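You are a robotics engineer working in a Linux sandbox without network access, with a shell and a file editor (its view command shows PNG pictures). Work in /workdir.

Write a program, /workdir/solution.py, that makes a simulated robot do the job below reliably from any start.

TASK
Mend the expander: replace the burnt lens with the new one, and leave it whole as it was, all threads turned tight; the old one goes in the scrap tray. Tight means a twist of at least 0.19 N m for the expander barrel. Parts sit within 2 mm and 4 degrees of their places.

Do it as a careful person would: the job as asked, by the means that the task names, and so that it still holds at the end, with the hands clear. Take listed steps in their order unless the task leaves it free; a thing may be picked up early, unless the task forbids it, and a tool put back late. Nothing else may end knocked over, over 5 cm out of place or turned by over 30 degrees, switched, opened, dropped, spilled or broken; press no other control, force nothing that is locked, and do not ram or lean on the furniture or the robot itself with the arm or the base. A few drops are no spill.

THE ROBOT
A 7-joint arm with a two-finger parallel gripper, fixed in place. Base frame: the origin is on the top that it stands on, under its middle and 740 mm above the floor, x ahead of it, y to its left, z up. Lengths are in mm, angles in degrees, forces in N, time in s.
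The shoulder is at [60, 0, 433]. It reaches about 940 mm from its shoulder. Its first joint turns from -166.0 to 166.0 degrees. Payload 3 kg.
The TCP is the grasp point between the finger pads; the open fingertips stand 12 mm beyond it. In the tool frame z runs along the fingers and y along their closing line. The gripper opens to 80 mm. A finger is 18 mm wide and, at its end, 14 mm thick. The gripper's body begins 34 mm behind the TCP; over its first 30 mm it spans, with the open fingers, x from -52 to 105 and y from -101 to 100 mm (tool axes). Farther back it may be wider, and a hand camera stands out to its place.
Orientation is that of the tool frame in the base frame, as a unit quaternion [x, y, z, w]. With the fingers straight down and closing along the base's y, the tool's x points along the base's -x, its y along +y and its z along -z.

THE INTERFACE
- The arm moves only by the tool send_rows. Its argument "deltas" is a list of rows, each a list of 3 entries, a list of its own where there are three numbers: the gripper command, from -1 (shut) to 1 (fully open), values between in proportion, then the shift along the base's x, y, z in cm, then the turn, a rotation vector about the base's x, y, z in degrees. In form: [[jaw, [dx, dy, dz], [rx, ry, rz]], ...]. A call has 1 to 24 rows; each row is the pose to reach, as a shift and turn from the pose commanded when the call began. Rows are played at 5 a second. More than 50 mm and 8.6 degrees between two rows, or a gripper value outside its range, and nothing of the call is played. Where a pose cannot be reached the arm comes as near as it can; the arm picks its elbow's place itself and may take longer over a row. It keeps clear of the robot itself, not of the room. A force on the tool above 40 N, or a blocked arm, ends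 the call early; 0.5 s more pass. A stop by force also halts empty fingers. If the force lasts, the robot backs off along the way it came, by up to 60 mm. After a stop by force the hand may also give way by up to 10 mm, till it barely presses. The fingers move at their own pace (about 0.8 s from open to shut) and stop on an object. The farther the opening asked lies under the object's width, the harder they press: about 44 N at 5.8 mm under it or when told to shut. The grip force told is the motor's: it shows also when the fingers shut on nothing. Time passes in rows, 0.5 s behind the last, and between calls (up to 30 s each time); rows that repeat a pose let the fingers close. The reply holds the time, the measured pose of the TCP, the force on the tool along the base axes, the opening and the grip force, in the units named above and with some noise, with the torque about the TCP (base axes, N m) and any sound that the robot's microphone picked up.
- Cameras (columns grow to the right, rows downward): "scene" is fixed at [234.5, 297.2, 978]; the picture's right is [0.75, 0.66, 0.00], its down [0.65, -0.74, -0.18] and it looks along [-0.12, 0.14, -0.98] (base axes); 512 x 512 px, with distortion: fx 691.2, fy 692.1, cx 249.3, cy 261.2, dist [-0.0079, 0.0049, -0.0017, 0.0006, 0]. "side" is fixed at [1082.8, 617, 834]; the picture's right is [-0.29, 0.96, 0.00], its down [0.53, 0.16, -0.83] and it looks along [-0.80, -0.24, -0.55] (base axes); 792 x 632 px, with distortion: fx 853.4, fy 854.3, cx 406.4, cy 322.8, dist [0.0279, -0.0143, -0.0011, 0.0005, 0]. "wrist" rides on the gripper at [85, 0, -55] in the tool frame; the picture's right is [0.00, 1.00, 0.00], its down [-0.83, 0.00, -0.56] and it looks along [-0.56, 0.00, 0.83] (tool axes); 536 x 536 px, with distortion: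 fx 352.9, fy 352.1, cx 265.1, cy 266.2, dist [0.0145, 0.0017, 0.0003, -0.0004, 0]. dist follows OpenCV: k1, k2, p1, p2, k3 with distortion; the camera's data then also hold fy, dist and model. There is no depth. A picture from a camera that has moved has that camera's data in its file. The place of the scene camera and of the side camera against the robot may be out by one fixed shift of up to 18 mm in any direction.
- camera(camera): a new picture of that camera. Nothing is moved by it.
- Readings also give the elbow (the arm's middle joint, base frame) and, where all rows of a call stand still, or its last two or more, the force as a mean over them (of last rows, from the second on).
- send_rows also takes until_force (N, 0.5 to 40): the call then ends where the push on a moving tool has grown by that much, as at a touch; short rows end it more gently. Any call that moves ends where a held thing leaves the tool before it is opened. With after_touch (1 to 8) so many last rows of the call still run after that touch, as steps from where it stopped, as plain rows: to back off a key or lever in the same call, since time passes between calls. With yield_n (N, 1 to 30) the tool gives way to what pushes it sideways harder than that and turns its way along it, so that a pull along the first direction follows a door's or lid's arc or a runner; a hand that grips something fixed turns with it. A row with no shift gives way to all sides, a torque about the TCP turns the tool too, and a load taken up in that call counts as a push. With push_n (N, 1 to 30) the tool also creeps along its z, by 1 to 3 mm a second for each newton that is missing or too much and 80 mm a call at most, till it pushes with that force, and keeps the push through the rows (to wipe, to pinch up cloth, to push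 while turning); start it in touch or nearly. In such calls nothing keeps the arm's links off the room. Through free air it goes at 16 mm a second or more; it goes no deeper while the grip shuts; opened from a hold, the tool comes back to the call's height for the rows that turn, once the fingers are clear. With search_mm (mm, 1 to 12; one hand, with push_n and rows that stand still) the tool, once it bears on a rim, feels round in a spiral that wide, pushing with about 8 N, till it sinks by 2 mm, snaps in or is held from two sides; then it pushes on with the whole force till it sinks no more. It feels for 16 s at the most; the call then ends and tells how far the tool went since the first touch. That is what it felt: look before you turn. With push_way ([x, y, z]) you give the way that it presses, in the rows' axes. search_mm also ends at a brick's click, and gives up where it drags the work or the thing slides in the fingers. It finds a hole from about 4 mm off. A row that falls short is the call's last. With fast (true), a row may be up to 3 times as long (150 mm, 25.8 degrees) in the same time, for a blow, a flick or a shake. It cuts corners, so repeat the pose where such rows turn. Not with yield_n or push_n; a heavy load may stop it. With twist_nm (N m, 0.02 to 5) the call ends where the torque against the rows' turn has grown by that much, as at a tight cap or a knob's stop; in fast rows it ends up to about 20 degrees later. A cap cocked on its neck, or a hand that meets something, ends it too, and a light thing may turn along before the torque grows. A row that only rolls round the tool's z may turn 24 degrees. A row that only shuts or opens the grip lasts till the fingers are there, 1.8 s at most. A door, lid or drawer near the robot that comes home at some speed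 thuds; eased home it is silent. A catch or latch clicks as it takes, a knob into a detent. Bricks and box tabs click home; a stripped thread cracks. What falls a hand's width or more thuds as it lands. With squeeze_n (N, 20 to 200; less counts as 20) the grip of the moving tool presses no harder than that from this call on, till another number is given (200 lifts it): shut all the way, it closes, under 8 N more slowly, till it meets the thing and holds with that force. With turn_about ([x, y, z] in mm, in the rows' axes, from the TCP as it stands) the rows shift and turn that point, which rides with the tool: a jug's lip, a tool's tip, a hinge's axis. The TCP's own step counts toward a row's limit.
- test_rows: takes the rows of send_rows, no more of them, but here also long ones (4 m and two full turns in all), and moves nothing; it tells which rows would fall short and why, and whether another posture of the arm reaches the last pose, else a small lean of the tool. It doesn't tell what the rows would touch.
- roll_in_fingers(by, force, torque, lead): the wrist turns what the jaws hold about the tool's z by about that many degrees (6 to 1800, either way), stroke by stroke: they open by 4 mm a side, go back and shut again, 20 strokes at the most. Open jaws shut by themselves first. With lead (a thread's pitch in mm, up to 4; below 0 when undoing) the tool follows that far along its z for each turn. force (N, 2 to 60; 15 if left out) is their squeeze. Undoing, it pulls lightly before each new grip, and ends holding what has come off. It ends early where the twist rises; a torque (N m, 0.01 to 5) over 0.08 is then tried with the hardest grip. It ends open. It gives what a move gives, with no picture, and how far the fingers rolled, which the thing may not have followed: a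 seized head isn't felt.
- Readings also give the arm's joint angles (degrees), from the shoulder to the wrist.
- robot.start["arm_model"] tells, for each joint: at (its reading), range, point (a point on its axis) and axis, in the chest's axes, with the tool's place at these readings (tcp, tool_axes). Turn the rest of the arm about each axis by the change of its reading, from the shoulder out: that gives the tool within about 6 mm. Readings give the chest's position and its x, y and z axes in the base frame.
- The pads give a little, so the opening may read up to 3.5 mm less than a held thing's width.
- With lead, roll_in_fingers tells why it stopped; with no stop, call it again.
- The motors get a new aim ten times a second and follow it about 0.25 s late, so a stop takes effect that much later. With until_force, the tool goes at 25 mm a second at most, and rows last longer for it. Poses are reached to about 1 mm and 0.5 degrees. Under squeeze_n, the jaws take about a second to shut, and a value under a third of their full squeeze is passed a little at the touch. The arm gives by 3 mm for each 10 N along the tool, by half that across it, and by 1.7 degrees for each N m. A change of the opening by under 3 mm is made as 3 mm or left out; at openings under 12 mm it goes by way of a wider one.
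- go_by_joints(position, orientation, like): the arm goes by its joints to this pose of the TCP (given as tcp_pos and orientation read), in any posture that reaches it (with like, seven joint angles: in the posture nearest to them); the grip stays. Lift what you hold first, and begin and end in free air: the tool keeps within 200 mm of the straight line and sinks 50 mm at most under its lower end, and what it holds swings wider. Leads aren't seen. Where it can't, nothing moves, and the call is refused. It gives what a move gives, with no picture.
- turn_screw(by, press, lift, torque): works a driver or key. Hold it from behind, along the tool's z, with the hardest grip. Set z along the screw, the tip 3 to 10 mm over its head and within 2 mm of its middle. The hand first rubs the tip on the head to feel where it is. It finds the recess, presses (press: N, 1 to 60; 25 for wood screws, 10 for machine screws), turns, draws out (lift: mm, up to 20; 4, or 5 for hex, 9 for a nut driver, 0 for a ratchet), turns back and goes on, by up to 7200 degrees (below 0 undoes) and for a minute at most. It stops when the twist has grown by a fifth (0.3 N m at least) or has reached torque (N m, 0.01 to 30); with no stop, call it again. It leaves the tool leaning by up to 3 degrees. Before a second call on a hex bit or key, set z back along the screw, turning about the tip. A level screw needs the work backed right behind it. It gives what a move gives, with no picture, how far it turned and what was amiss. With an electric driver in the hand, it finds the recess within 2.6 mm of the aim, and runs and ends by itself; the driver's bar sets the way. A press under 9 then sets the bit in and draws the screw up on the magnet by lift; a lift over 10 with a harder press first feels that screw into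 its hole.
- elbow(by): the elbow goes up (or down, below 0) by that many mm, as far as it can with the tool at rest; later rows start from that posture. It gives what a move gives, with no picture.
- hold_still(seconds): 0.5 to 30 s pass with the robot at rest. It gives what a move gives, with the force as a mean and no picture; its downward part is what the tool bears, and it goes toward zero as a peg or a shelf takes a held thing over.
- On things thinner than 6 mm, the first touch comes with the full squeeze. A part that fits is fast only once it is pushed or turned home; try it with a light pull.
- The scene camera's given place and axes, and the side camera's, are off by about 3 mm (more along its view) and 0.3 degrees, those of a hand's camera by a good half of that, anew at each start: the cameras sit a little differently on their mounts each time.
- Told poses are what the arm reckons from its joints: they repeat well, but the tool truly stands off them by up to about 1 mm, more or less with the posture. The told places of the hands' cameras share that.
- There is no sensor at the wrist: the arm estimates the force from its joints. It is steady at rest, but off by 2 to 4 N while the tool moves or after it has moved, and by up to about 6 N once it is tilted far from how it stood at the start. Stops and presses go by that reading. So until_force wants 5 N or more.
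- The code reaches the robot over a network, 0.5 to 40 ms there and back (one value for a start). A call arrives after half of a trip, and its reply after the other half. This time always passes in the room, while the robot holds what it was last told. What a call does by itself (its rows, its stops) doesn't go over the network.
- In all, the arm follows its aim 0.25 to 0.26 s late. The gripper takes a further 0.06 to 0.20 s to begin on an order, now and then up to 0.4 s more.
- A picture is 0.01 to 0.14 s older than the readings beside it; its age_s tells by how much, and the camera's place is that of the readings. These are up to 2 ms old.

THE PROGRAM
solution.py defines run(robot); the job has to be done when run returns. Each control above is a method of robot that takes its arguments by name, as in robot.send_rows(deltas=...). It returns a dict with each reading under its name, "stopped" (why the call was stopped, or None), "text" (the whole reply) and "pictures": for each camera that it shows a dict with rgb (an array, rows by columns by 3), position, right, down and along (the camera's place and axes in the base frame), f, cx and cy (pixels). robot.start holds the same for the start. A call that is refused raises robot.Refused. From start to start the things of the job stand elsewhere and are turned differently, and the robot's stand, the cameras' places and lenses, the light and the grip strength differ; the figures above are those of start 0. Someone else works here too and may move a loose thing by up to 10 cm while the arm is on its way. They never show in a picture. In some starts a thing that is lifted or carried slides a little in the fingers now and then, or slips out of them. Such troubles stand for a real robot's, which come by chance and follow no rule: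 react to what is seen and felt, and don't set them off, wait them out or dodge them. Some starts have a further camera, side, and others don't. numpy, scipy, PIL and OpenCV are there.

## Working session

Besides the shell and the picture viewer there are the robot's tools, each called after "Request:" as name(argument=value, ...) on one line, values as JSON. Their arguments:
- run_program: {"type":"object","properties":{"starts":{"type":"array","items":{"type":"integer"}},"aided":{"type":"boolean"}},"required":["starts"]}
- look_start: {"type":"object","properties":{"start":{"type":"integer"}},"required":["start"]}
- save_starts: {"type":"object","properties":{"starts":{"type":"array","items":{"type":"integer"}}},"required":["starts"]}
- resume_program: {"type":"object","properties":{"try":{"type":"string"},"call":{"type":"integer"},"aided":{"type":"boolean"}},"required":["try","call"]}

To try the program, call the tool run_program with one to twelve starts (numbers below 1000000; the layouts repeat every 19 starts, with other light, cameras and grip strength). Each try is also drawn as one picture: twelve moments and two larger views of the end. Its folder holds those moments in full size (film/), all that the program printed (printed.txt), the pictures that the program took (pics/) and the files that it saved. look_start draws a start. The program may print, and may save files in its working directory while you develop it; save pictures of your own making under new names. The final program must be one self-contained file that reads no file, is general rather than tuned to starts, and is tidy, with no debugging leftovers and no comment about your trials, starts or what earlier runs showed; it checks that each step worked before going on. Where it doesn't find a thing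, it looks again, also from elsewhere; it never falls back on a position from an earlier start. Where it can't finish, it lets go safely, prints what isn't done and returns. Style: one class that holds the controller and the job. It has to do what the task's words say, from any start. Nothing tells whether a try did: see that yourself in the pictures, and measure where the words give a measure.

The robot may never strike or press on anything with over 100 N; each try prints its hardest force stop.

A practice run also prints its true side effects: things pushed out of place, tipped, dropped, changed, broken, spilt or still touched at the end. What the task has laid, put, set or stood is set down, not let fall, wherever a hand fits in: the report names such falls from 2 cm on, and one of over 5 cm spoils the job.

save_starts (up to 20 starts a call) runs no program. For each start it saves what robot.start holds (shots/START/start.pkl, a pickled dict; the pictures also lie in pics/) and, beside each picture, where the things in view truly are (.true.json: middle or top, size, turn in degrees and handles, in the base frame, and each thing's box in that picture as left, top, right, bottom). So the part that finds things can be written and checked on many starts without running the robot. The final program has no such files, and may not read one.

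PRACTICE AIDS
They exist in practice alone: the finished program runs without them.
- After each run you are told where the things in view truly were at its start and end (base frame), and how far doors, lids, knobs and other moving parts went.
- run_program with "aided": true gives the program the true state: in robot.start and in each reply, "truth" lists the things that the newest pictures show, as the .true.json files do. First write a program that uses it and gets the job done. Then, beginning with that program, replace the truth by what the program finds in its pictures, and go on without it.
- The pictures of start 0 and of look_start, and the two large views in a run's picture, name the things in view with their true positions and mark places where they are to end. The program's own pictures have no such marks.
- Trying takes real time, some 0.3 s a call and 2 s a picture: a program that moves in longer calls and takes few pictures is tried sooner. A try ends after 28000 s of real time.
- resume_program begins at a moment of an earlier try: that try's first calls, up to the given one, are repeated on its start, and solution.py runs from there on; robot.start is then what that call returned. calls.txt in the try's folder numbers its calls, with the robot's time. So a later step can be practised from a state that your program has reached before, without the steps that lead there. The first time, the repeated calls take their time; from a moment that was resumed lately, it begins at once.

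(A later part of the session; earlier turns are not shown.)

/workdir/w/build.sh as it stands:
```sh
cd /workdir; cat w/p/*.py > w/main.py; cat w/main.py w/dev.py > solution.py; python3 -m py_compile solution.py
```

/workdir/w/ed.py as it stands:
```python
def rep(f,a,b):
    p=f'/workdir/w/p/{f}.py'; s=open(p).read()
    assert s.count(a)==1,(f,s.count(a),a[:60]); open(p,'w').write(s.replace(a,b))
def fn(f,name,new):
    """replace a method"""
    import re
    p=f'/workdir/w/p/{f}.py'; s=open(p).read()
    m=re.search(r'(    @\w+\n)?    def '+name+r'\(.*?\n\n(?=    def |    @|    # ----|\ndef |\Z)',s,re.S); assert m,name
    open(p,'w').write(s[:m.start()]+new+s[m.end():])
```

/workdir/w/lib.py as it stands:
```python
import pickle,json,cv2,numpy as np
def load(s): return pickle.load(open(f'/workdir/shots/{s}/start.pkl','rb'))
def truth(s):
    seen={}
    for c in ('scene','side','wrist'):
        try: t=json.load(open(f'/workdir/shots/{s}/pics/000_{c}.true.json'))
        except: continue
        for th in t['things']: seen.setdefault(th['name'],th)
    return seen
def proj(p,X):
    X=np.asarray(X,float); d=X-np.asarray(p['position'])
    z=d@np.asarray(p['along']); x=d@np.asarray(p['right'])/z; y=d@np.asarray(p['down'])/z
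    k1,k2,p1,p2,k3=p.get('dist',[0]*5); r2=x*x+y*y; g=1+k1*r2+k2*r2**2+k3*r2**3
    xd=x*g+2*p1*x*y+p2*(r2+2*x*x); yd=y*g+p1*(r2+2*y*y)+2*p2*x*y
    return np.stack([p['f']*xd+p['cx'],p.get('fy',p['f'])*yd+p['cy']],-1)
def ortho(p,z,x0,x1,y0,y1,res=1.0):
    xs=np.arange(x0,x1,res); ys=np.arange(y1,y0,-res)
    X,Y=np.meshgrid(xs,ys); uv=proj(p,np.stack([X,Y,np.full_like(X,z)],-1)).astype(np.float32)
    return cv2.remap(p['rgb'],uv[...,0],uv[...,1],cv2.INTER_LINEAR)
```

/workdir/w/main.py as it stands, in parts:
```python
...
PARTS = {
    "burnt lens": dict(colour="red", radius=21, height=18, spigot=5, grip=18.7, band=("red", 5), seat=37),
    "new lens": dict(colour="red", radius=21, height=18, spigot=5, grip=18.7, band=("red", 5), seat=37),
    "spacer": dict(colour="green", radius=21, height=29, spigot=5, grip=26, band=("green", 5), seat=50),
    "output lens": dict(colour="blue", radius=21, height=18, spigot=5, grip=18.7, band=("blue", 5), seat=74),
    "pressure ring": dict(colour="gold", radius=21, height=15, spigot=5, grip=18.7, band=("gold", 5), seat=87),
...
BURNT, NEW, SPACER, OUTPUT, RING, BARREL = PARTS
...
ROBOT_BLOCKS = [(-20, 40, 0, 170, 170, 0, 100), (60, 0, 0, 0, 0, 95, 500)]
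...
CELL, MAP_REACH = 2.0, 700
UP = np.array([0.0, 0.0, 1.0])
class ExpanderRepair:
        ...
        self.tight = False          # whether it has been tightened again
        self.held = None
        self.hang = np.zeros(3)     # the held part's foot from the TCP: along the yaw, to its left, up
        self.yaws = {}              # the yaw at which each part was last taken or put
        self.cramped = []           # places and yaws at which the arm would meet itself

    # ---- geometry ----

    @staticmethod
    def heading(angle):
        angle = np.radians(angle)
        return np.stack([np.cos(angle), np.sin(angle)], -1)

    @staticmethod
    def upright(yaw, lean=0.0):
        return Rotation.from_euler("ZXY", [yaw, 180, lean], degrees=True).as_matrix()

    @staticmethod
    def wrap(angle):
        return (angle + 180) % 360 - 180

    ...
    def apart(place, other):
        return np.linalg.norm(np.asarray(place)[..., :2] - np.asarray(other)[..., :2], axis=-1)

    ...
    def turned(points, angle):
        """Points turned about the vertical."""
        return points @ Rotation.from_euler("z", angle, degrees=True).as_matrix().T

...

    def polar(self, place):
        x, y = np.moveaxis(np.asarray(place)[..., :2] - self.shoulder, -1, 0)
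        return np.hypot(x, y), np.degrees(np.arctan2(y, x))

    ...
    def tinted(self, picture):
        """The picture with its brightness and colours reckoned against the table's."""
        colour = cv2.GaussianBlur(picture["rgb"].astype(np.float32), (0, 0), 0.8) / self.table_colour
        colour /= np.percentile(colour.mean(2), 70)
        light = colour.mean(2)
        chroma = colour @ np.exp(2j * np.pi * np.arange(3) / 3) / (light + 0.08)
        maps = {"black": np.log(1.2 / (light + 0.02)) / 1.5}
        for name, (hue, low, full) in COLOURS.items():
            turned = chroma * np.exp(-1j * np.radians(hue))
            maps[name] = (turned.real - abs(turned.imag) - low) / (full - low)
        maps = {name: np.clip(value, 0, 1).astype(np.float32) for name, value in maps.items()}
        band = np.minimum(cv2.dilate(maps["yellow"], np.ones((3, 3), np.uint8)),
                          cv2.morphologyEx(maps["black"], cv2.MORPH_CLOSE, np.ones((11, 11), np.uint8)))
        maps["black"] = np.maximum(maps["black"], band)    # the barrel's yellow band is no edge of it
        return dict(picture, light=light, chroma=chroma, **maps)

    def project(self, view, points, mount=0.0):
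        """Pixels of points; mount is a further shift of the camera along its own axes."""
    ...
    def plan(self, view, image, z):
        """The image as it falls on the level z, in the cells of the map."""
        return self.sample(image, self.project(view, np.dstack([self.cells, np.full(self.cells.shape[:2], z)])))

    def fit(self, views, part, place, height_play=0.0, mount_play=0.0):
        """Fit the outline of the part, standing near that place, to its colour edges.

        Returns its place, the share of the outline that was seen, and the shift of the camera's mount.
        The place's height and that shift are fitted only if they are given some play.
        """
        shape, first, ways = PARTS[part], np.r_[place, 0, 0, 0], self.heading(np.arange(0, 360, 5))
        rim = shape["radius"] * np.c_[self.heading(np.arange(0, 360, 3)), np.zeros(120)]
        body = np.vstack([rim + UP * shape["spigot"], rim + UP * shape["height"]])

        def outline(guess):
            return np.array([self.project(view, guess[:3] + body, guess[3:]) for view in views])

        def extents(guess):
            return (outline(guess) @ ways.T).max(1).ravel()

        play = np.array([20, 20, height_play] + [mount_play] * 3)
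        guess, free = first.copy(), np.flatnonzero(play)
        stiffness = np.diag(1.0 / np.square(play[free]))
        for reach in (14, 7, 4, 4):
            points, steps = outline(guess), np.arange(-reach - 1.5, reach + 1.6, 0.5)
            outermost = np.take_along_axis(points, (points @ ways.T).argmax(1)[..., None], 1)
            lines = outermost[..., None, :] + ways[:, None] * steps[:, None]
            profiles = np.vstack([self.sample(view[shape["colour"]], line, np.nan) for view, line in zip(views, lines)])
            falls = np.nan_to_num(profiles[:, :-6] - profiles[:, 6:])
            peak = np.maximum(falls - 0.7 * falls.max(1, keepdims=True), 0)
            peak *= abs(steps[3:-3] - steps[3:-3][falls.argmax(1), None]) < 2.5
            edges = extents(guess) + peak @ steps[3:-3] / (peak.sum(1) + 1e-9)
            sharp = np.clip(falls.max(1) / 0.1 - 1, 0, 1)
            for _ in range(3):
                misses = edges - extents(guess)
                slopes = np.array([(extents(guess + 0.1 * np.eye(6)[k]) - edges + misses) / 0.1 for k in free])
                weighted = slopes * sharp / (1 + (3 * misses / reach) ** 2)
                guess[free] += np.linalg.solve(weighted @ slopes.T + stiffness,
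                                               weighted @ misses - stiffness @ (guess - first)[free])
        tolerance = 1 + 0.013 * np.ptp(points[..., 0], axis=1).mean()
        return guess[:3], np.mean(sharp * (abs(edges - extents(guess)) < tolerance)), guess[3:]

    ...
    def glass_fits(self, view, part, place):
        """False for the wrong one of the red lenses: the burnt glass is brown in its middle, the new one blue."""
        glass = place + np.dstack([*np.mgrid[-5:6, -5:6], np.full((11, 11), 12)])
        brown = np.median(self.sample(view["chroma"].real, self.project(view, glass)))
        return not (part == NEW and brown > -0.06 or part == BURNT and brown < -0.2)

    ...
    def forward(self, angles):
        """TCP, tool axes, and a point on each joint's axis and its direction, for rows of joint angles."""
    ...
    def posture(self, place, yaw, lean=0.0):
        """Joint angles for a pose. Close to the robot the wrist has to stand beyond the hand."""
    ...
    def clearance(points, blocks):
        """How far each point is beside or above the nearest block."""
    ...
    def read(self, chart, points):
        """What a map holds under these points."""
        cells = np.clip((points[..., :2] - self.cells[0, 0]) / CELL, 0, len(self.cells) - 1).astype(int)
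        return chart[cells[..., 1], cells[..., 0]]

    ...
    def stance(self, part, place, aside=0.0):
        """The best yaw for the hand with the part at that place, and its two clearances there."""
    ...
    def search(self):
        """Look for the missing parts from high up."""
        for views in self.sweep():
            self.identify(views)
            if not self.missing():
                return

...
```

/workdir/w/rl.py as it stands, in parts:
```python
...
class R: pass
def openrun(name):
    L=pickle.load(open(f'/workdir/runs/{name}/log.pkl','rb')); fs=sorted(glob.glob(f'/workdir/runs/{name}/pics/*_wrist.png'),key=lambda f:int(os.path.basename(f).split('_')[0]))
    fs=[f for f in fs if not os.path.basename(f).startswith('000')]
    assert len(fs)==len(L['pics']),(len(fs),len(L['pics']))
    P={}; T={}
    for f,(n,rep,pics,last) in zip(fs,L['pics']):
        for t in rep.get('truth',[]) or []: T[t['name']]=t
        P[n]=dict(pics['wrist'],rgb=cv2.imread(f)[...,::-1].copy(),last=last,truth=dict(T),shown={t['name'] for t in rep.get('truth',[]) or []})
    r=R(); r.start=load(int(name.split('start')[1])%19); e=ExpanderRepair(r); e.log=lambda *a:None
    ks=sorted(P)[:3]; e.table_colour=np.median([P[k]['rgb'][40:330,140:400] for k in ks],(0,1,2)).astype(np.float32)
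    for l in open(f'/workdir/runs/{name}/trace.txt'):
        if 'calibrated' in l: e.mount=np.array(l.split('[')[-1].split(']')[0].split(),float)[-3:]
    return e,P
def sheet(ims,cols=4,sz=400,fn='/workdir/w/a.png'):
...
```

```bash
cd /workdir/w; cat > t.py <<'E'
from rl import *
import re
rows=[]
for f in sorted(glob.glob('/workdir/runs/07[02]*/log.pkl')):
    run=f.split('/')[-2]; r=R(); r.start=load(int(run.split('start')[1])%19); e=ExpanderRepair(r); L=pickle.load(open(f,'rb')); seen=set()
    for n,name,q0,q1,w in L['path']:
        tcp,tool,piv,ax=(v[0] for v in e.forward(np.array([q1])))
        tilt=np.degrees(np.arccos(-tool[2,2]))
        if tcp[2]<25 and tilt>33:
            yaw=np.degrees(np.arctan2(tool[0,1],-tool[1,1])); reach,b=e.polar(tcp); turn=round(e.wrap(yaw-b)/15)*15
            lean=-np.sign(tool[2,0])*-tilt
            key=(turn,round(lean/10))
            if key in seen: continue
            seen.add(key)
            off=tool.T@(piv[5]-tcp); a6=tool.T@ax[5]
            ang=np.degrees(np.arctan2(off[1],off[0]))
            p=e.posture(tcp,yaw,lean); t2,tl2,pv2,ax2=(v[0] for v in e.forward(p[None])); off2=tl2.T@(pv2[5]-t2)
            rows.append((turn,round(lean),round(reach),round(e.wrap(ang-turn-180)),round(e.wrap(np.degrees(np.arctan2(a6[1],a6[0]))-ang)),round(off[2]),round(ax[5][2],2),(e.turned(piv[3]-tcp,-b)).round()))
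for r in sorted(rows,key=lambda r:(r[1]>0,r[0],r[2]))[::2]: print(*r)
E
python3 t.py
```

```text
-105 -35 407 19 90 -207 0.57 [-231. -258.  508.]
-105 -38 447 92 90 -207 0.14 [-174.  -64.  583.]
-90 -35 434 22 90 -207 0.53 [-232. -233.  523.]
-90 -38 474 29 90 -207 0.54 [-256. -223.  514.]
-75 -35 488 25 90 -207 0.44 [-238. -173.  535.]
60 -35 388 6 90 -207 -0.51 [-206.  254.  511.]
60 -35 453 3 90 -207 -0.5 [-239.  233.  499.]
75 -35 461 -6 90 -207 -0.53 [-253.  235.  504.]
90 -36 353 -13 90 -207 -0.57 [-199.  269.  518.]
90 -35 424 -12 90 -207 -0.56 [-239.  251.  510.]
90 -35 425 -14 90 -207 -0.56 [-240.  252.  509.]
90 -35 470 -15 90 -207 -0.55 [-264.  238.  504.]
90 -37 478 -16 90 -207 -0.58 [-275.  243.  495.]
90 -35 502 -16 90 -207 -0.55 [-281.  226.  499.]
90 -35 513 -13 90 -207 -0.56 [-295.  232.  486.]
90 -37 516 -18 90 -207 -0.57 [-293.  227.  490.]
105 -35 350 -11 90 -207 -0.56 [-186.  265.  513.]
105 -36 481 -24 90 -207 -0.58 [-273.  238.  499.]
105 -35 541 -27 90 -207 -0.57 [-305.  212.  493.]
120 -35 396 -13 90 -207 -0.55 [-209.  252.  503.]
120 -35 429 -16 90 -207 -0.56 [-235.  248.  499.]
120 -37 438 -16 90 -207 -0.59 [-250.  257.  486.]
135 -35 374 -53 90 -207 -0.56 [-204.  275.  464.]
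-105 44 406 -28 90 -207 -0.5 [-207.  232.  525.]
-105 52 446 -12 90 -207 -0.71 [-292.  287.  430.]
-90 54 434 -40 90 -207 -0.62 [-270.  275.  474.]
-90 52 475 -38 90 -207 -0.62 [-286.  260.  471.]
-75 54 488 -44 90 -207 -0.71 [-333.  286.  433.]
-75 52 528 -49 90 -207 -0.65 [-331.  258.  451.]
60 44 397 115 90 -207 0.06 [-121.   13.  588.]
60 44 455 107 90 -207 0.16 [-174.   24.  575.]
75 54 462 92 90 -207 0.18 [-203. -141.  551.]
90 52 354 40 90 -207 0.6 [-233. -294.  487.]
90 44 355 42 90 -207 0.51 [-200. -266.  521.]
90 44 425 57 90 -207 0.38 [-205. -204.  542.]
90 54 470 59 90 -207 0.42 [-237. -203.  516.]
90 52 475 66 90 -207 0.32 [-216. -155.  537.]
90 52 489 58 90 -207 0.42 [-243. -187.  519.]
90 44 504 58 90 -207 0.37 [-239. -142.  540.]
90 44 513 58 90 -207 0.37 [-245. -137.  538.]
90 52 582 54 90 -207 0.46 [-293. -130.  493.]
105 54 349 30 90 -207 0.57 [-199. -277.  498.]
105 44 480 42 90 -207 0.38 [-217. -147.  538.]
105 44 538 35 90 -207 0.45 [-264. -148.  511.]
120 44 397 24 90 -207 0.41 [-168. -192.  544.]
120 44 428 25 90 -207 0.4 [-183. -174.  541.]
120 54 437 28 90 -207 0.43 [-186. -182.  512.]
135 52 545 18 90 -207 0.35 [-236.  -96.  456.]
```

```bash
cd /workdir/w; cat > t.py <<'E'
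from rl import *
import re,json
M=pickle.load(open('maps19.pkl','rb')); out={}
def ev(s,axis,lens,tray):
    lay=s%19; m=M[lay][0]
    r=R(); r.start=load(lay); e=ExpanderRepair(r); e.axis=axis; e.places={NEW:lens}; e.tray=tray; e.table_map=m['table_map'].astype(np.float32); e.air_map=np.full_like(e.table_map,100); e.stacked=[]
    out[s]=(round(e.stance(NEW,lens)[1],1),round(e.apart(lens,axis)),round(float(e.clearance(lens,ROBOT_BLOCKS[:1]))),lay)
for f in sorted(glob.glob('/workdir/runs/*/trace.txt')):
    s=int(f.split('/')[-2].split('start')[1]); t=open(f).read()
    a=re.search(r'calibrated \[([^]]*)\]',t); b=re.search(r"inspect \(?'?new lens'?,?\)? \[([^]]*)\]",t)
    if a and b and s not in out: ev(s,np.array(a[1].split(),float)[:2],np.r_[np.array(b[1].split(),float)[:2],0],np.array([2000,2000,0.]))
print(len(out)); print(sorted((v,s) for s,v in out.items())[:14]); print(sorted((v[1],s) for s,v in out.items())[:14]); print(sorted((v[2],s) for s,v in out.items())[:14])
# glint statistics
G=[]
for f in sorted(glob.glob('/workdir/runs/0[67]*/log.pkl')):
    run=f.split('/')[-2]
    if int(run[:3]) in (67,68,69): continue
    try: e,P=openrun(run)
    except Exception: continue
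    for k in sorted(P)[::3]:
        v=e.tinted(P[k]); g=(v['rgb'][...,0]>250)&(v['light']>1.3); G.append((g.mean(),run,k,e.table_colour[0]))
G.sort(reverse=True); print(len(G),[(round(a,3),r,k,c) for a,r,k,c in G[:12]], max(g[3] for g in G))
ims=[]; seen=set()
for a,r,k,c in G:
    if r in seen: continue
    seen.add(r); e,P=openrun(r); v=e.tinted(P[k]); ims+=[(r,v['rgb']),(k,((v['rgb'][...,0]>250)&(v['light']>1.3)).astype(float))]
    if len(ims)==12: break
sheet(ims,6,220)
E
python3 t.py | sed 's/np.float64//g; s/np.float32//g'
```

```text
166
[(((5.8), 75, 110, 2), 154), (((6.1), 74, 111, 2), 21), (((6.5), 74, 112, 2), 97), (((6.9), 74, 112, 2), 173), (((7.0), 76, 111, 2), 2), (((7.4), 75, 113, 2), 40), (((7.5), 75, 112, 2), 116), (((10.7), 82, 152, 4), 42), (((10.7), 82, 153, 4), 4), (((10.7), 82, 153, 4), 118), (((10.7), 82, 153, 4), 156), (((10.7), 82, 153, 4), 175), (((10.7), 83, 152, 4), 99), (((10.7), 91, 121, 5), 81)]
[(74, 21), (74, 97), (74, 173), (75, 40), (75, 116), (75, 154), (76, 2), (82, 4), (82, 42), (82, 118), (82, 156), (82, 175), (83, 99), (91, 43)]
[(110, 154), (111, 2), (111, 21), (112, 97), (112, 116), (112, 173), (113, 40), (121, 62), (121, 81), (121, 157), (122, 5), (122, 18), (122, 43), (122, 100)]
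1689 [((0.075), '060_start154', 140, (177.0)), ((0.049), '062_start161', 19, (205.0)), ((0.038), '070_start12', 243, (183.0)), ((0.031), '072_start189', 339, (207.0)), ((0.029), '065_start173', 351, (200.0)), ((0.027), '065_start173', 3, (200.0)), ((0.022), '065_start173', 13, (200.0)), ((0.017), '072_start188', 372, (181.0)), ((0.017), '070_start10', 317, (163.0)), ((0.016), '070_start1', 437, (177.0)), ((0.015), '060_start154', 177, (177.0)), ((0.015), '070_start18', 306, (195.0))] 207.0
```

View /workdir/w/a.png

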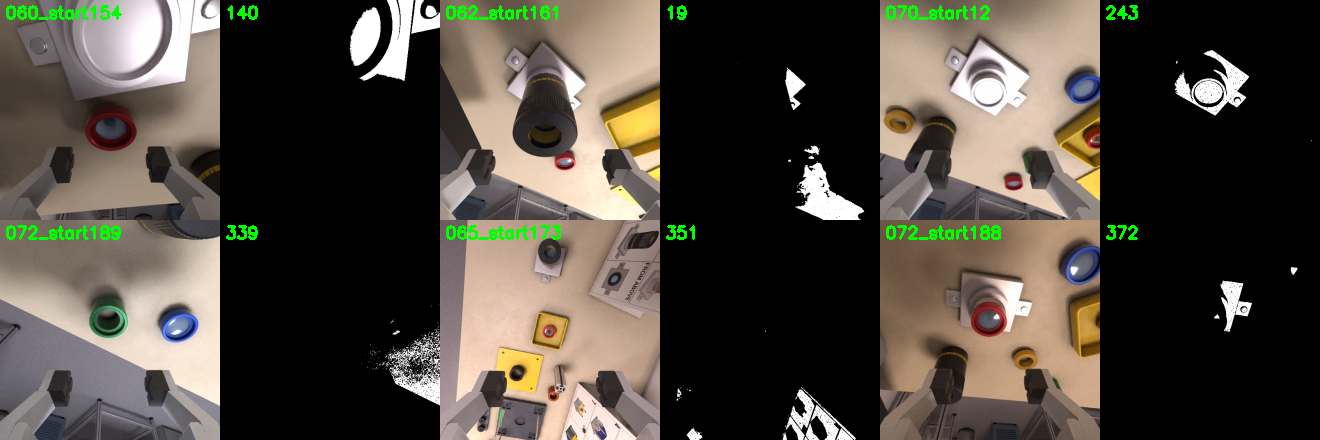

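```bash
cd /workdir/w; rm -rf p_v4; cp -r p p_v4; python3 - <<'E'
from ed import *
rep('2see','''        colour /= np.percentile(colour.mean(2), 70)
''','''        glint = picture["rgb"][..., 0] > 250    # red runs out first there, and is inferred from green and blue
        colour[..., 0] = np.maximum(colour[..., 0], glint * (1.5 * colour[..., 1] - 0.5 * colour[..., 2]))
        colour /= np.percentile(colour.mean(2), 70)
''')
rep('2see','''        """Fit the outline of the part, standing near that place, to its colour edges.

        Returns its place, the share of the outline that was seen, and the shift of the camera's mount.
        The place's height and that shift are fitted only if they are given some play.
        """
        shape, first, ways = PARTS[part], np.r_[place, 0, 0, 0], self.heading(np.arange(0, 360, 5))
        rim = shape["radius"] * np.c_[self.heading(np.arange(0, 360, 3)), np.zeros(120)]
        body = np.vstack([rim + UP * shape["spigot"], rim + UP * shape["height"]])

        def outline(guess):
            return np.array([self.project(view, guess[:3] + body, guess[3:]) for view in views])
''','''        """Fit the outline of the part, near that place, to its colour edges.

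        Returns its place, the share of the outline that was seen, and the shift of the camera's mount.
        The place's height and that shift are fitted only if they are given some play.
        """
        shape, first, ways = PARTS[part], np.pad(place, (0, 7 - len(place))), self.heading(np.arange(0, 360, 5))
        rim = shape["radius"] * np.c_[self.heading(np.arange(0, 360, 3)), np.zeros(120)]
        body = np.vstack([rim + UP * shape["spigot"], rim + UP * shape["height"]])
        if self.lying(place):
            body = (body - body.mean(0))[:, ::-1] + UP * shape["radius"]

        def outline(guess):
            points = guess[:3] + self.turned(body, guess[3])
            return np.array([self.project(view, points, guess[4:]) for view in views])
''')
rep('2see','play = np.array([20, 20, height_play] + [mount_play] * 3)','play = np.array([20, 20, height_play, 30 * self.lying(place)] + [mount_play] * 3)')
rep('2see','np.eye(6)[k]','np.eye(7)[k]')
rep('2see','return guess[:3], np.mean(sharp * (abs(edges - extents(guess)) < tolerance)), guess[3:]','return guess[:len(place)], np.mean(sharp * (abs(edges - extents(guess)) < tolerance)), guess[4:]')
fn('2see','spot','''    def fit_lying(self, views, part, place):
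        """The best fit of the part on its side, whichever way it points."""
        fits = [self.fit(views, part, np.r_[place[:3], way]) for way in range(0, 180, 30)]
        return max(fits, key=lambda fit: fit[1])

    def spot(self, views, part, foot, least=0.55, lying=False):
        """Where the views show at least that share of the part, upright or lying on the level foot.

        Returns (votes, place) for each find, the surest first.
        """
        colour, radius, level = (PARTS[part][key] for key in ("colour", "radius", "height"))
        out = np.hypot(*np.mgrid[-25:26, -25:26]) * CELL
        face, around, fit = abs(out - radius + 4) < 3, abs(out - radius - 6) < 3, self.fit
        if lying:
            face, around, fit, level = out < radius - 6, abs(out - 1.7 * radius) < 3, self.fit_lying, radius
        finds = []
        for view in views:
            scores = cv2.filter2D(self.plan(view, view[colour], foot + level), -1,
                                  face / face.sum() - around / around.sum())
            peaks = (scores > 0.2) & (scores == cv2.dilate(scores, np.ones((15, 15), np.uint8)))
            for cell in self.cells[peaks][np.argsort(-scores[peaks])[:6]]:
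                place, share, _ = fit([view], part, np.r_[cell, foot])
                if share > least and (lying or self.glass_fits(view, part, place)):
                    finds.append((share, place))
        finds = [(sum(share * max(1 - (self.apart(place, other) / 20) ** 2, 0) for share, other in finds), place)
                 for _, place in finds]
        return sorted((find for find in finds if len(views) == 1 or find[0] > 1), key=lambda find: -find[0])

''')
rep('1geo','''    def polar(self, place):''','''    @staticmethod
    def lying(place):
        return len(place) == 4

    def polar(self, place):''')
E
cd ..; sh w/build.sh; cd w; cat > ly.py <<'E'
from rl import *
import time
NM = {'spacer': 'spacer tube', 'output lens': 'output lens', 'pressure ring': 'pressure ring', 'burnt lens': 'burnt lens', 'barrel': 'expander barrel', 'new lens': 'new lens'}
for run in sys.argv[1:]:
    e,P=openrun(run)
    for part,nm in NM.items():
        ks=[k for k in sorted(P) if nm in P[k]['shown'] and abs(P[k]['truth'][nm]['tilt']-90)<4 and 0<P[k]['truth'][nm]['centre'][2]<30]
        out=[]
        for k in ks[:14]:
            v=e.tinted(P[k]); T=P[k]['truth'][nm]; c=np.array(T['centre'],float); t=time.time()
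            f=[(s,p) for s,p in e.spot([v],part,0,0.3,True)]; tt=time.time()-t
            near=[(s,p) for s,p in f if e.apart(p,c)<15]
            best=max((e.fit([v],part,p)[1],e.apart(p,c),p[3]%180) for s,p in near) if near else (0,0,0)
            far=max([e.fit([v],part,p)[1] for s,p in f if e.apart(p,c)>25],default=0)
            up=e.fit([v],part,np.r_[c[:2],0])[1]
            out.append('h%d:%.2f/%.0f/%.0f f%.1f u%.1f'%(np.linalg.norm(v['position']-c)/10,*best,far,up))
        if ks: print(run,part,c,T['yaw'],' | '.join(out),'t%.1f'%tt)
E
python3 ly.py 072_start197 070_start3 052_start0 052_start13 052_start3 052_start2 052_start4 052_start5 052_start7
```

```text
072_start197 spacer [ 320. -106.   21.] 2.0 h20:0.54/3/91 f0.0 u0.5 | h32:0.46/8/19 f0.0 u0.3 | h33:0.90/7/166 f0.0 u0.5 | h51:0.62/6/87 f0.0 u0.4 | h56:0.00/0/0 f0.5 u0.2 | h49:0.56/8/75 f0.0 u0.4 | h54:0.51/6/95 f0.0 u0.5 | h32:0.46/7/24 f0.0 u0.3 | h33:0.92/6/166 f0.0 u0.5 | h51:0.57/6/66 f0.0 u0.4 | h56:0.00/0/0 f0.5 u0.2 | h49:0.56/7/76 f0.0 u0.4 | h54:0.56/8/94 f0.5 u0.6 | h32:0.44/7/15 f0.0 u0.3 t0.2
070_start3 spacer [286. -39.  21.] -89.0 h19:0.72/2/0 f0.0 u0.4 | h19:0.60/3/13 f0.0 u0.4 | h32:0.34/8/158 f0.0 u0.4 | h30:0.50/10/156 f0.0 u0.5 | h31:0.00/0/0 f0.0 u0.0 | h46:0.54/6/4 f0.0 u0.5 | h47:0.49/4/141 f0.0 u0.3 | h50:0.53/6/2 f0.5 u0.2 | h52:0.49/9/12 f0.0 u0.4 | h47:0.49/3/39 f0.0 u0.3 | h47:0.54/5/1 f0.0 u0.4 | h49:0.50/3/151 f0.0 u0.3 | h49:0.49/3/151 f0.0 u0.3 | h32:0.43/9/152 f0.0 u0.4 t0.2
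052_start0 spacer [ -5. 343.  21.] 51.0 h51:0.61/4/145 f0.0 u0.3 | h47:0.38/3/136 f0.0 u0.5 | h46:0.47/8/79 f0.0 u0.6 | h23:0.57/2/143 f0.0 u0.5 | h19:0.53/5/141 f0.0 u0.4 | h19:0.74/2/142 f0.0 u0.5 | h19:0.54/3/142 f0.0 u0.3 | h21:0.54/3/139 f0.0 u0.3 | h18:0.51/2/144 f0.0 u0.3 | h17:0.56/2/142 f0.0 u0.3 | h17:0.57/1/141 f0.0 u0.3 | h21:0.54/3/139 f0.0 u0.3 | h18:0.53/4/131 f0.0 u0.3 | h17:0.57/1/143 f0.0 u0.3 t0.7
052_start13 barrel [355. -30.  27.] -49.0 h45:0.57/2/41 f0.6 u0.4 | h45:0.00/0/0 f0.5 u0.4 | h48:0.00/0/0 f0.5 u0.4 | h22:0.00/0/0 f0.4 u0.2 | h18:0.00/0/0 f0.4 u0.2 | h18:0.00/0/0 f0.4 u0.3 | h18:0.00/0/0 f0.4 u0.4 t0.7
052_start3 barrel [127.  67.  27.] -162.0 h53:0.00/0/0 f0.5 u0.0 | h51:0.00/0/0 f0.6 u0.0 | h50:0.00/0/0 f0.5 u0.0 t0.7
052_start2 spacer [360.   5.  21.] 72.0 h46:0.50/13/36 f0.0 u0.6 | h47:0.53/2/162 f0.0 u0.5 | h50:0.53/8/82 f0.5 u0.2 | h23:0.00/0/0 f0.0 u0.4 | h19:0.50/9/4 f0.0 u0.4 | h19:0.00/0/0 f0.0 u0.4 | h19:0.44/7/56 f0.0 u0.4 | h24:0.46/4/146 f0.0 u0.4 | h19:0.00/0/0 f0.0 u0.4 | h20:0.00/0/0 f0.0 u0.4 | h18:0.56/2/160 f0.0 u0.3 t0.7
052_start2 output lens [382.  -3.  21.] 71.0 h46:0.50/7/6 f0.0 u0.3 | h47:0.54/1/166 f0.5 u0.3 | h51:0.46/2/7 f0.6 u0.3 | h22:0.51/2/159 f0.0 u0.3 | h18:0.51/2/161 f0.0 u0.3 | h18:0.78/1/159 f0.0 u0.4 | h19:0.47/10/0 f0.0 u0.3 | h23:0.86/1/162 f0.0 u0.4 | h19:0.42/2/178 f0.0 u0.3 | h19:0.96/1/162 f0.0 u0.4 | h19:0.31/10/57 f0.0 u0.2 t0.2
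052_start4 output lens [ 109. -484.   21.] 122.0 h50:0.49/7/49 f0.0 u0.4 | h49:0.33/3/26 f0.5 u0.3 | h52:0.50/4/15 f0.5 u0.4 | h29:0.47/8/28 f0.0 u0.1 | h24:0.29/9/15 f0.0 u0.3 | h26:0.49/8/32 f0.0 u0.2 | h20:0.47/5/29 f0.0 u0.1 | h23:0.50/3/32 f0.0 u0.4 | h19:0.00/0/0 f0.0 u0.3 | h19:0.49/3/33 f0.0 u0.4 | h19:0.75/3/30 f0.0 u0.5 t0.2
052_start5 spacer [351. 258.  21.] 60.0 h46:0.50/5/145 f0.4 u0.4 | h47:0.43/13/64 f0.5 u0.3 | h51:0.64/6/141 f0.0 u0.3 | h23:0.50/7/70 f0.3 u0.3 | h19:0.51/7/37 f0.0 u0.4 | h19:0.49/7/72 f0.0 u0.3 | h19:0.00/0/0 f0.0 u0.4 | h23:0.49/7/74 f0.3 u0.3 | h18:0.46/9/85 f0.0 u0.4 | h19:0.47/6/71 f0.0 u0.3 | h20:0.00/0/0 f0.0 u0.4 | h23:0.51/6/69 f0.0 u0.4 | h18:0.51/8/108 f0.0 u0.3 | h19:0.00/0/0 f0.0 u0.3 t0.3
052_start5 output lens [368. 248.  21.] 60.0 h46:0.50/7/152 f0.0 u0.2 | h47:0.32/6/105 f0.0 u0.3 | h52:0.35/3/32 f0.0 u0.4 | h22:0.49/4/149 f0.0 u0.2 | h19:0.34/2/4 f0.0 u0.3 | h18:0.50/4/158 f0.0 u0.2 | h18:0.00/0/0 f0.0 u0.2 | h23:0.42/6/161 f0.0 u0.2 | h19:0.00/0/0 f0.0 u0.3 | h19:0.47/9/169 f0.0 u0.2 | h19:0.00/0/0 f0.0 u0.3 | h23:0.47/7/170 f0.0 u0.2 | h18:0.00/0/0 f0.0 u0.2 | h19:0.46/14/8 f0.0 u0.2 t0.2
052_start5 pressure ring [378. 243.  21.] 61.0 h46:0.00/0/0 f0.6 u0.1 | h47:0.00/0/0 f0.5 u0.2 | h52:0.00/0/0 f0.7 u0.3 | h22:0.00/0/0 f0.6 u0.2 | h20:0.00/0/0 f0.7 u0.2 | h18:0.00/0/0 f0.4 u0.1 | h18:1.00/4/150 f0.5 u0.2 | h23:0.00/0/0 f0.6 u0.2 | h19:0.35/7/22 f0.5 u0.3 | h19:0.00/0/0 f0.5 u0.1 | h18:1.00/4/150 f0.5 u0.2 | h23:0.00/0/0 f0.7 u0.2 | h19:0.00/0/0 f0.4 u0.3 | h19:0.00/0/0 f0.4 u0.2 t0.6
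052_start7 spacer [356.  99.  21.] 68.0 h50:0.29/4/179 f0.0 u0.4 | h46:0.50/2/159 f0.0 u0.5 | h46:0.50/10/15 f0.0 u0.6 | h23:0.47/15/101 f0.0 u0.3 | h19:0.00/0/0 f0.0 u0.3 | h19:0.49/4/48 f0.0 u0.4 | h19:0.50/6/87 f0.0 u0.4 | h23:0.46/5/47 f0.0 u0.4 | h19:0.00/0/0 f0.0 u0.3 | h19:0.00/0/0 f0.0 u0.4 | h18:0.44/2/165 f0.0 u0.3 | h23:0.44/9/8 f0.0 u0.3 | h17:0.49/5/57 f0.0 u0.3 | h19:0.46/8/2 f0.0 u0.4 t0.3
052_start7 output lens [373.  92.  21.] 68.0 h50:0.50/3/163 f0.0 u0.2 | h46:0.51/5/152 f0.0 u0.2 | h46:0.51/2/163 f0.4 u0.2 | h22:0.49/10/126 f0.0 u0.2 | h18:0.00/0/0 f0.0 u0.2 | h18:0.49/8/134 f0.0 u0.2 | h19:0.28/3/123 f0.0 u0.3 | h23:0.44/4/148 f0.0 u0.2 | h19:0.24/5/178 f0.0 u0.2 | h19:0.42/10/112 f0.0 u0.2 | h19:0.43/3/4 f0.0 u0.3 | h23:0.50/2/160 f0.0 u0.2 | h18:0.39/6/34 f0.0 u0.3 | h19:0.53/3/159 f0.0 u0.2 t0.3
052_start7 pressure ring [384.  87.  21.] 68.0 h50:0.00/0/0 f0.5 u0.2 | h46:0.00/0/0 f0.7 u0.2 | h46:0.00/0/0 f0.6 u0.2 | h22:0.42/7/154 f0.5 u0.2 | h18:0.89/4/158 f0.4 u0.2 | h18:0.00/0/0 f0.4 u0.2 | h20:0.00/0/0 f0.4 u0.2 | h23:0.62/2/155 f0.4 u0.2 | h18:1.00/3/158 f0.5 u0.2 | h18:0.75/2/156 f0.4 u0.2 | h19:0.00/0/0 f0.5 u0.2 | h23:0.00/0/0 f0.4 u0.2 | h19:0.00/0/0 f0.5 u0.2 | h19:0.00/0/0 f0.6 u0.2 t0.5
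```

```bash
cd /workdir/w; cat > t.py <<'E'
from rl import *
NM = {'spacer': 'spacer tube', 'output lens': 'output lens', 'pressure ring': 'pressure ring', 'burnt lens': 'burnt lens', 'barrel': 'expander barrel', 'new lens': 'new lens'}
ims=[]
for run,part,idx in (('072_start197',SPACER,(0,1,3)),('070_start3',SPACER,(0,1,5)),('052_start0',SPACER,(0,4,6)),('052_start13',BARREL,(0,3,5)),('052_start4',OUTPUT,(0,4,8))):
    e,P=openrun(run); nm=NM[part]
    ks=[k for k in sorted(P) if nm in P[k]['shown'] and abs(P[k]['truth'][nm]['tilt']-90)<4 and 0<P[k]['truth'][nm]['centre'][2]<30]
    for i in idx:
        k=ks[i]; v=e.tinted(P[k]); T=P[k]['truth'][nm]; c=np.array(T['centre'],float); px=e.project(v,c); d=np.linalg.norm(v['position']-c); h=int(353/d*2.2*PARTS[part]['radius'])
        crop=lambda im:cv2.getRectSubPix(im,(2*h,2*h),tuple(px.astype(float)))
        ims+=[(k,crop(v['rgb'])),(int(d),crop(v[PARTS[part]['colour']]))]
sheet(ims,6,200)
E
python3 t.py
```

```text
(no output)
```

View /workdir/w/a.png

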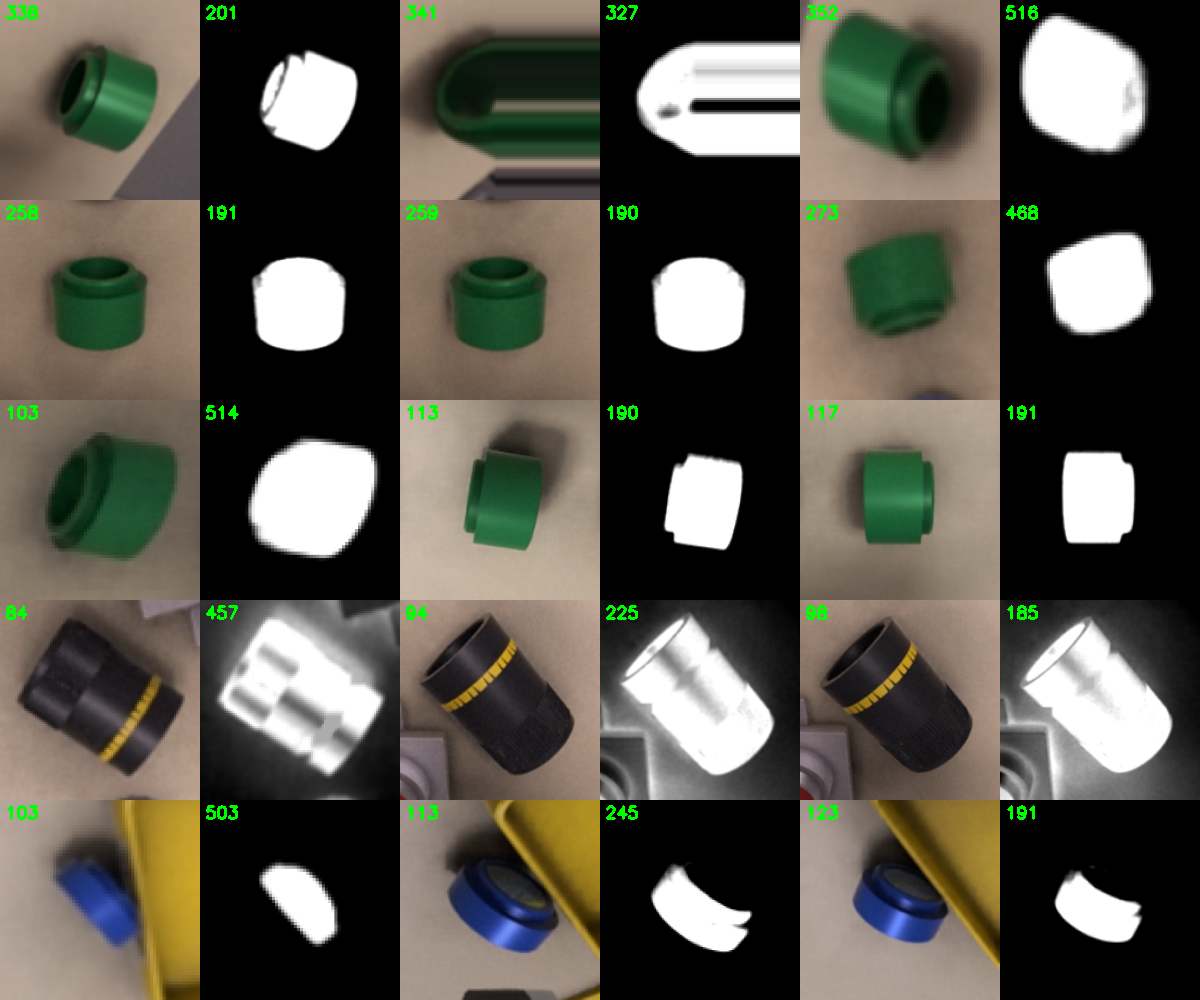

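```bash
cd /workdir/w; python3 - <<'E'
from ed import *
rep('2see','''            body = (body - body.mean(0))[:, ::-1] + UP * shape["radius"]
''','''            body = (np.vstack([body, 0.8 * rim]) - UP * shape["height"] / 2)[:, ::-1] + UP * shape["radius"]
''')
rep('2see','for reach in (14, 7, 4, 4):','for reach in (28, 20) * self.lying(place) + (14, 7, 4, 4):')
rep('2see','range(0, 180, 30)','range(0, 360, 30)')
E
cd ..; sh w/build.sh; cd w; sed -i "s/p\[3\]%180/(p[3]-T['yaw']+180)%360-180/; s/ks\[:14\]/ks[:10]/" ly.py;  python3 ly.py 072_start197 070_start3 052_start0 052_start13 052_start2 052_start4 052_start5 052_start7
```

```text
072_start197 spacer [ 320. -106.   21.] 2.0 h20:0.32/3/91 f0.0 u0.5 | h32:0.50/8/-5 f0.0 u0.3 | h33:0.79/10/99 f0.0 u0.5 | h51:0.57/9/-162 f0.0 u0.4 | h56:0.00/0/0 f0.5 u0.2 | h49:0.54/3/22 f0.0 u0.4 | h54:0.58/8/-159 f0.0 u0.5 | h32:0.49/7/-4 f0.0 u0.3 | h33:0.86/9/98 f0.0 u0.5 | h51:0.53/10/-164 f0.0 u0.4 t1.9
070_start3 spacer [286. -39.  21.] -89.0 h19:0.74/1/-89 f0.0 u0.4 | h19:0.79/1/-89 f0.0 u0.4 | h32:0.49/9/-109 f0.0 u0.4 | h30:0.26/5/86 f0.0 u0.5 | h31:0.00/0/0 f0.0 u0.0 | h46:0.57/4/-87 f0.0 u0.5 | h47:0.57/4/-95 f0.0 u0.3 | h50:0.49/11/-5 f0.5 u0.2 | h52:0.46/9/-96 f0.0 u0.4 | h47:0.56/3/-89 f0.0 u0.3 t0.9
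052_start0 spacer [ -5. 343.  21.] 51.0 h51:0.62/2/90 f0.0 u0.3 | h47:0.56/2/79 f0.0 u0.5 | h46:0.15/6/-60 f0.0 u0.6 | h23:0.72/1/88 f0.0 u0.5 | h19:0.51/3/89 f0.0 u0.4 | h19:0.82/1/89 f0.0 u0.5 | h19:0.54/0/91 f0.0 u0.3 | h21:0.54/3/101 f0.0 u0.3 | h18:0.56/5/-5 f0.0 u0.3 | h17:0.53/2/89 f0.0 u0.3 t1.8
052_start13 barrel [355. -30.  27.] -49.0 h45:0.00/0/0 f0.6 u0.4 | h45:0.00/0/0 f0.6 u0.4 | h48:0.55/11/149 f0.5 u0.4 | h22:0.00/0/0 f0.5 u0.2 | h18:0.00/0/0 f0.6 u0.2 | h18:0.46/10/72 f0.5 u0.3 | h18:0.83/8/98 f0.6 u0.4 t1.8
052_start2 spacer [360.   5.  21.] 72.0 h46:0.53/2/-100 f0.0 u0.6 | h47:0.49/1/-89 f0.0 u0.5 | h50:0.57/8/8 f0.6 u0.2 | h23:0.53/2/-101 f0.0 u0.4 | h19:0.51/5/3 f0.0 u0.4 | h19:0.54/1/-93 f0.0 u0.4 | h19:0.50/6/-178 f0.0 u0.4 | h24:0.47/0/-92 f0.0 u0.4 | h19:0.51/2/-80 f0.0 u0.4 | h20:0.60/3/-165 f0.0 u0.4 t0.4
052_start2 output lens [382.  -3.  21.] 71.0 h46:0.51/3/-105 f0.0 u0.3 | h47:0.50/2/110 f0.5 u0.3 | h51:0.53/1/116 f0.5 u0.3 | h22:0.60/0/-94 f0.0 u0.3 | h18:0.36/2/99 f0.0 u0.3 | h18:0.56/1/-93 f0.0 u0.4 | h19:0.42/9/-70 f0.0 u0.3 | h23:0.67/1/-90 f0.0 u0.4 | h19:0.46/2/97 f0.0 u0.3 | h19:1.00/1/-92 f0.0 u0.4 t0.4
052_start4 output lens [ 109. -484.   21.] 122.0 h50:0.26/3/87 f0.0 u0.4 | h49:0.57/7/72 f0.4 u0.3 | h52:0.47/4/-120 f0.5 u0.4 | h29:0.50/9/66 f0.0 u0.1 | h24:0.28/3/-153 f0.0 u0.3 | h26:0.49/9/79 f0.0 u0.2 | h20:0.49/5/91 f0.0 u0.1 | h23:0.49/3/-80 f0.0 u0.4 | h19:0.46/2/-111 f0.0 u0.3 | h19:0.50/3/-78 f0.0 u0.4 t0.5
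052_start5 spacer [351. 258.  21.] 60.0 h46:0.38/5/-100 f0.3 u0.4 | h47:0.49/13/161 f0.4 u0.3 | h51:0.57/10/-16 f0.0 u0.3 | h23:0.25/5/-101 f0.3 u0.3 | h19:0.57/2/-100 f0.0 u0.4 | h19:0.42/13/132 f0.0 u0.3 | h19:0.42/6/-164 f0.0 u0.4 | h23:0.46/7/-170 f0.3 u0.3 | h18:0.56/2/-99 f0.0 u0.4 | h19:0.50/3/-78 f0.0 u0.3 t0.9
052_start5 output lens [368. 248.  21.] 60.0 h46:0.29/1/88 f0.0 u0.2 | h47:0.35/11/-121 f0.0 u0.3 | h52:0.39/4/99 f0.0 u0.4 | h22:0.39/5/110 f0.0 u0.2 | h19:0.39/3/125 f0.0 u0.3 | h18:0.38/5/110 f0.0 u0.2 | h18:0.47/7/-118 f0.0 u0.2 | h23:0.40/7/-64 f0.0 u0.2 | h19:0.43/3/60 f0.0 u0.3 | h19:0.34/6/-67 f0.0 u0.2 t0.4
052_start5 pressure ring [378. 243.  21.] 61.0 h46:0.00/0/0 f0.7 u0.1 | h47:0.00/0/0 f0.6 u0.2 | h52:0.00/0/0 f0.7 u0.3 | h22:0.00/0/0 f0.7 u0.2 | h20:0.44/1/-89 f0.6 u0.2 | h18:0.00/0/0 f0.5 u0.1 | h18:0.75/1/-90 f0.5 u0.2 | h23:0.00/0/0 f0.6 u0.2 | h19:0.44/2/88 f0.5 u0.3 | h19:0.00/0/0 f0.4 u0.1 t1.8
052_start7 spacer [356.  99.  21.] 68.0 h50:0.38/2/-78 f0.0 u0.4 | h46:0.51/3/-75 f0.0 u0.5 | h46:0.44/3/-99 f0.0 u0.6 | h23:0.50/5/-108 f0.0 u0.3 | h19:0.49/5/-66 f0.0 u0.3 | h19:0.50/5/-108 f0.0 u0.4 | h19:0.46/7/171 f0.0 u0.4 | h23:0.49/6/-109 f0.0 u0.4 | h19:0.49/1/-94 f0.0 u0.3 | h19:0.46/6/-114 f0.0 u0.4 t0.4
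052_start7 output lens [373.  92.  21.] 68.0 h50:0.47/3/-76 f0.0 u0.2 | h46:0.43/7/99 f0.0 u0.2 | h46:0.44/4/113 f0.5 u0.2 | h22:0.44/5/-106 f0.0 u0.2 | h18:0.50/7/-60 f0.0 u0.2 | h18:0.49/4/-104 f0.0 u0.2 | h19:0.45/3/120 f0.0 u0.3 | h23:0.00/0/0 f0.0 u0.2 | h19:0.00/0/0 f0.0 u0.2 | h19:0.00/0/0 f0.0 u0.2 t0.4
052_start7 pressure ring [384.  87.  21.] 68.0 h50:0.00/0/0 f0.5 u0.2 | h46:0.00/0/0 f0.6 u0.2 | h46:0.00/0/0 f0.5 u0.2 | h22:0.49/2/-90 f0.5 u0.2 | h18:0.62/0/-90 f0.5 u0.2 | h18:0.36/3/70 f0.3 u0.2 | h20:0.00/0/0 f0.5 u0.2 | h23:0.51/2/-92 f0.4 u0.2 | h18:0.68/0/-90 f0.5 u0.2 | h18:0.62/1/-92 f0.3 u0.2 t1.0
```

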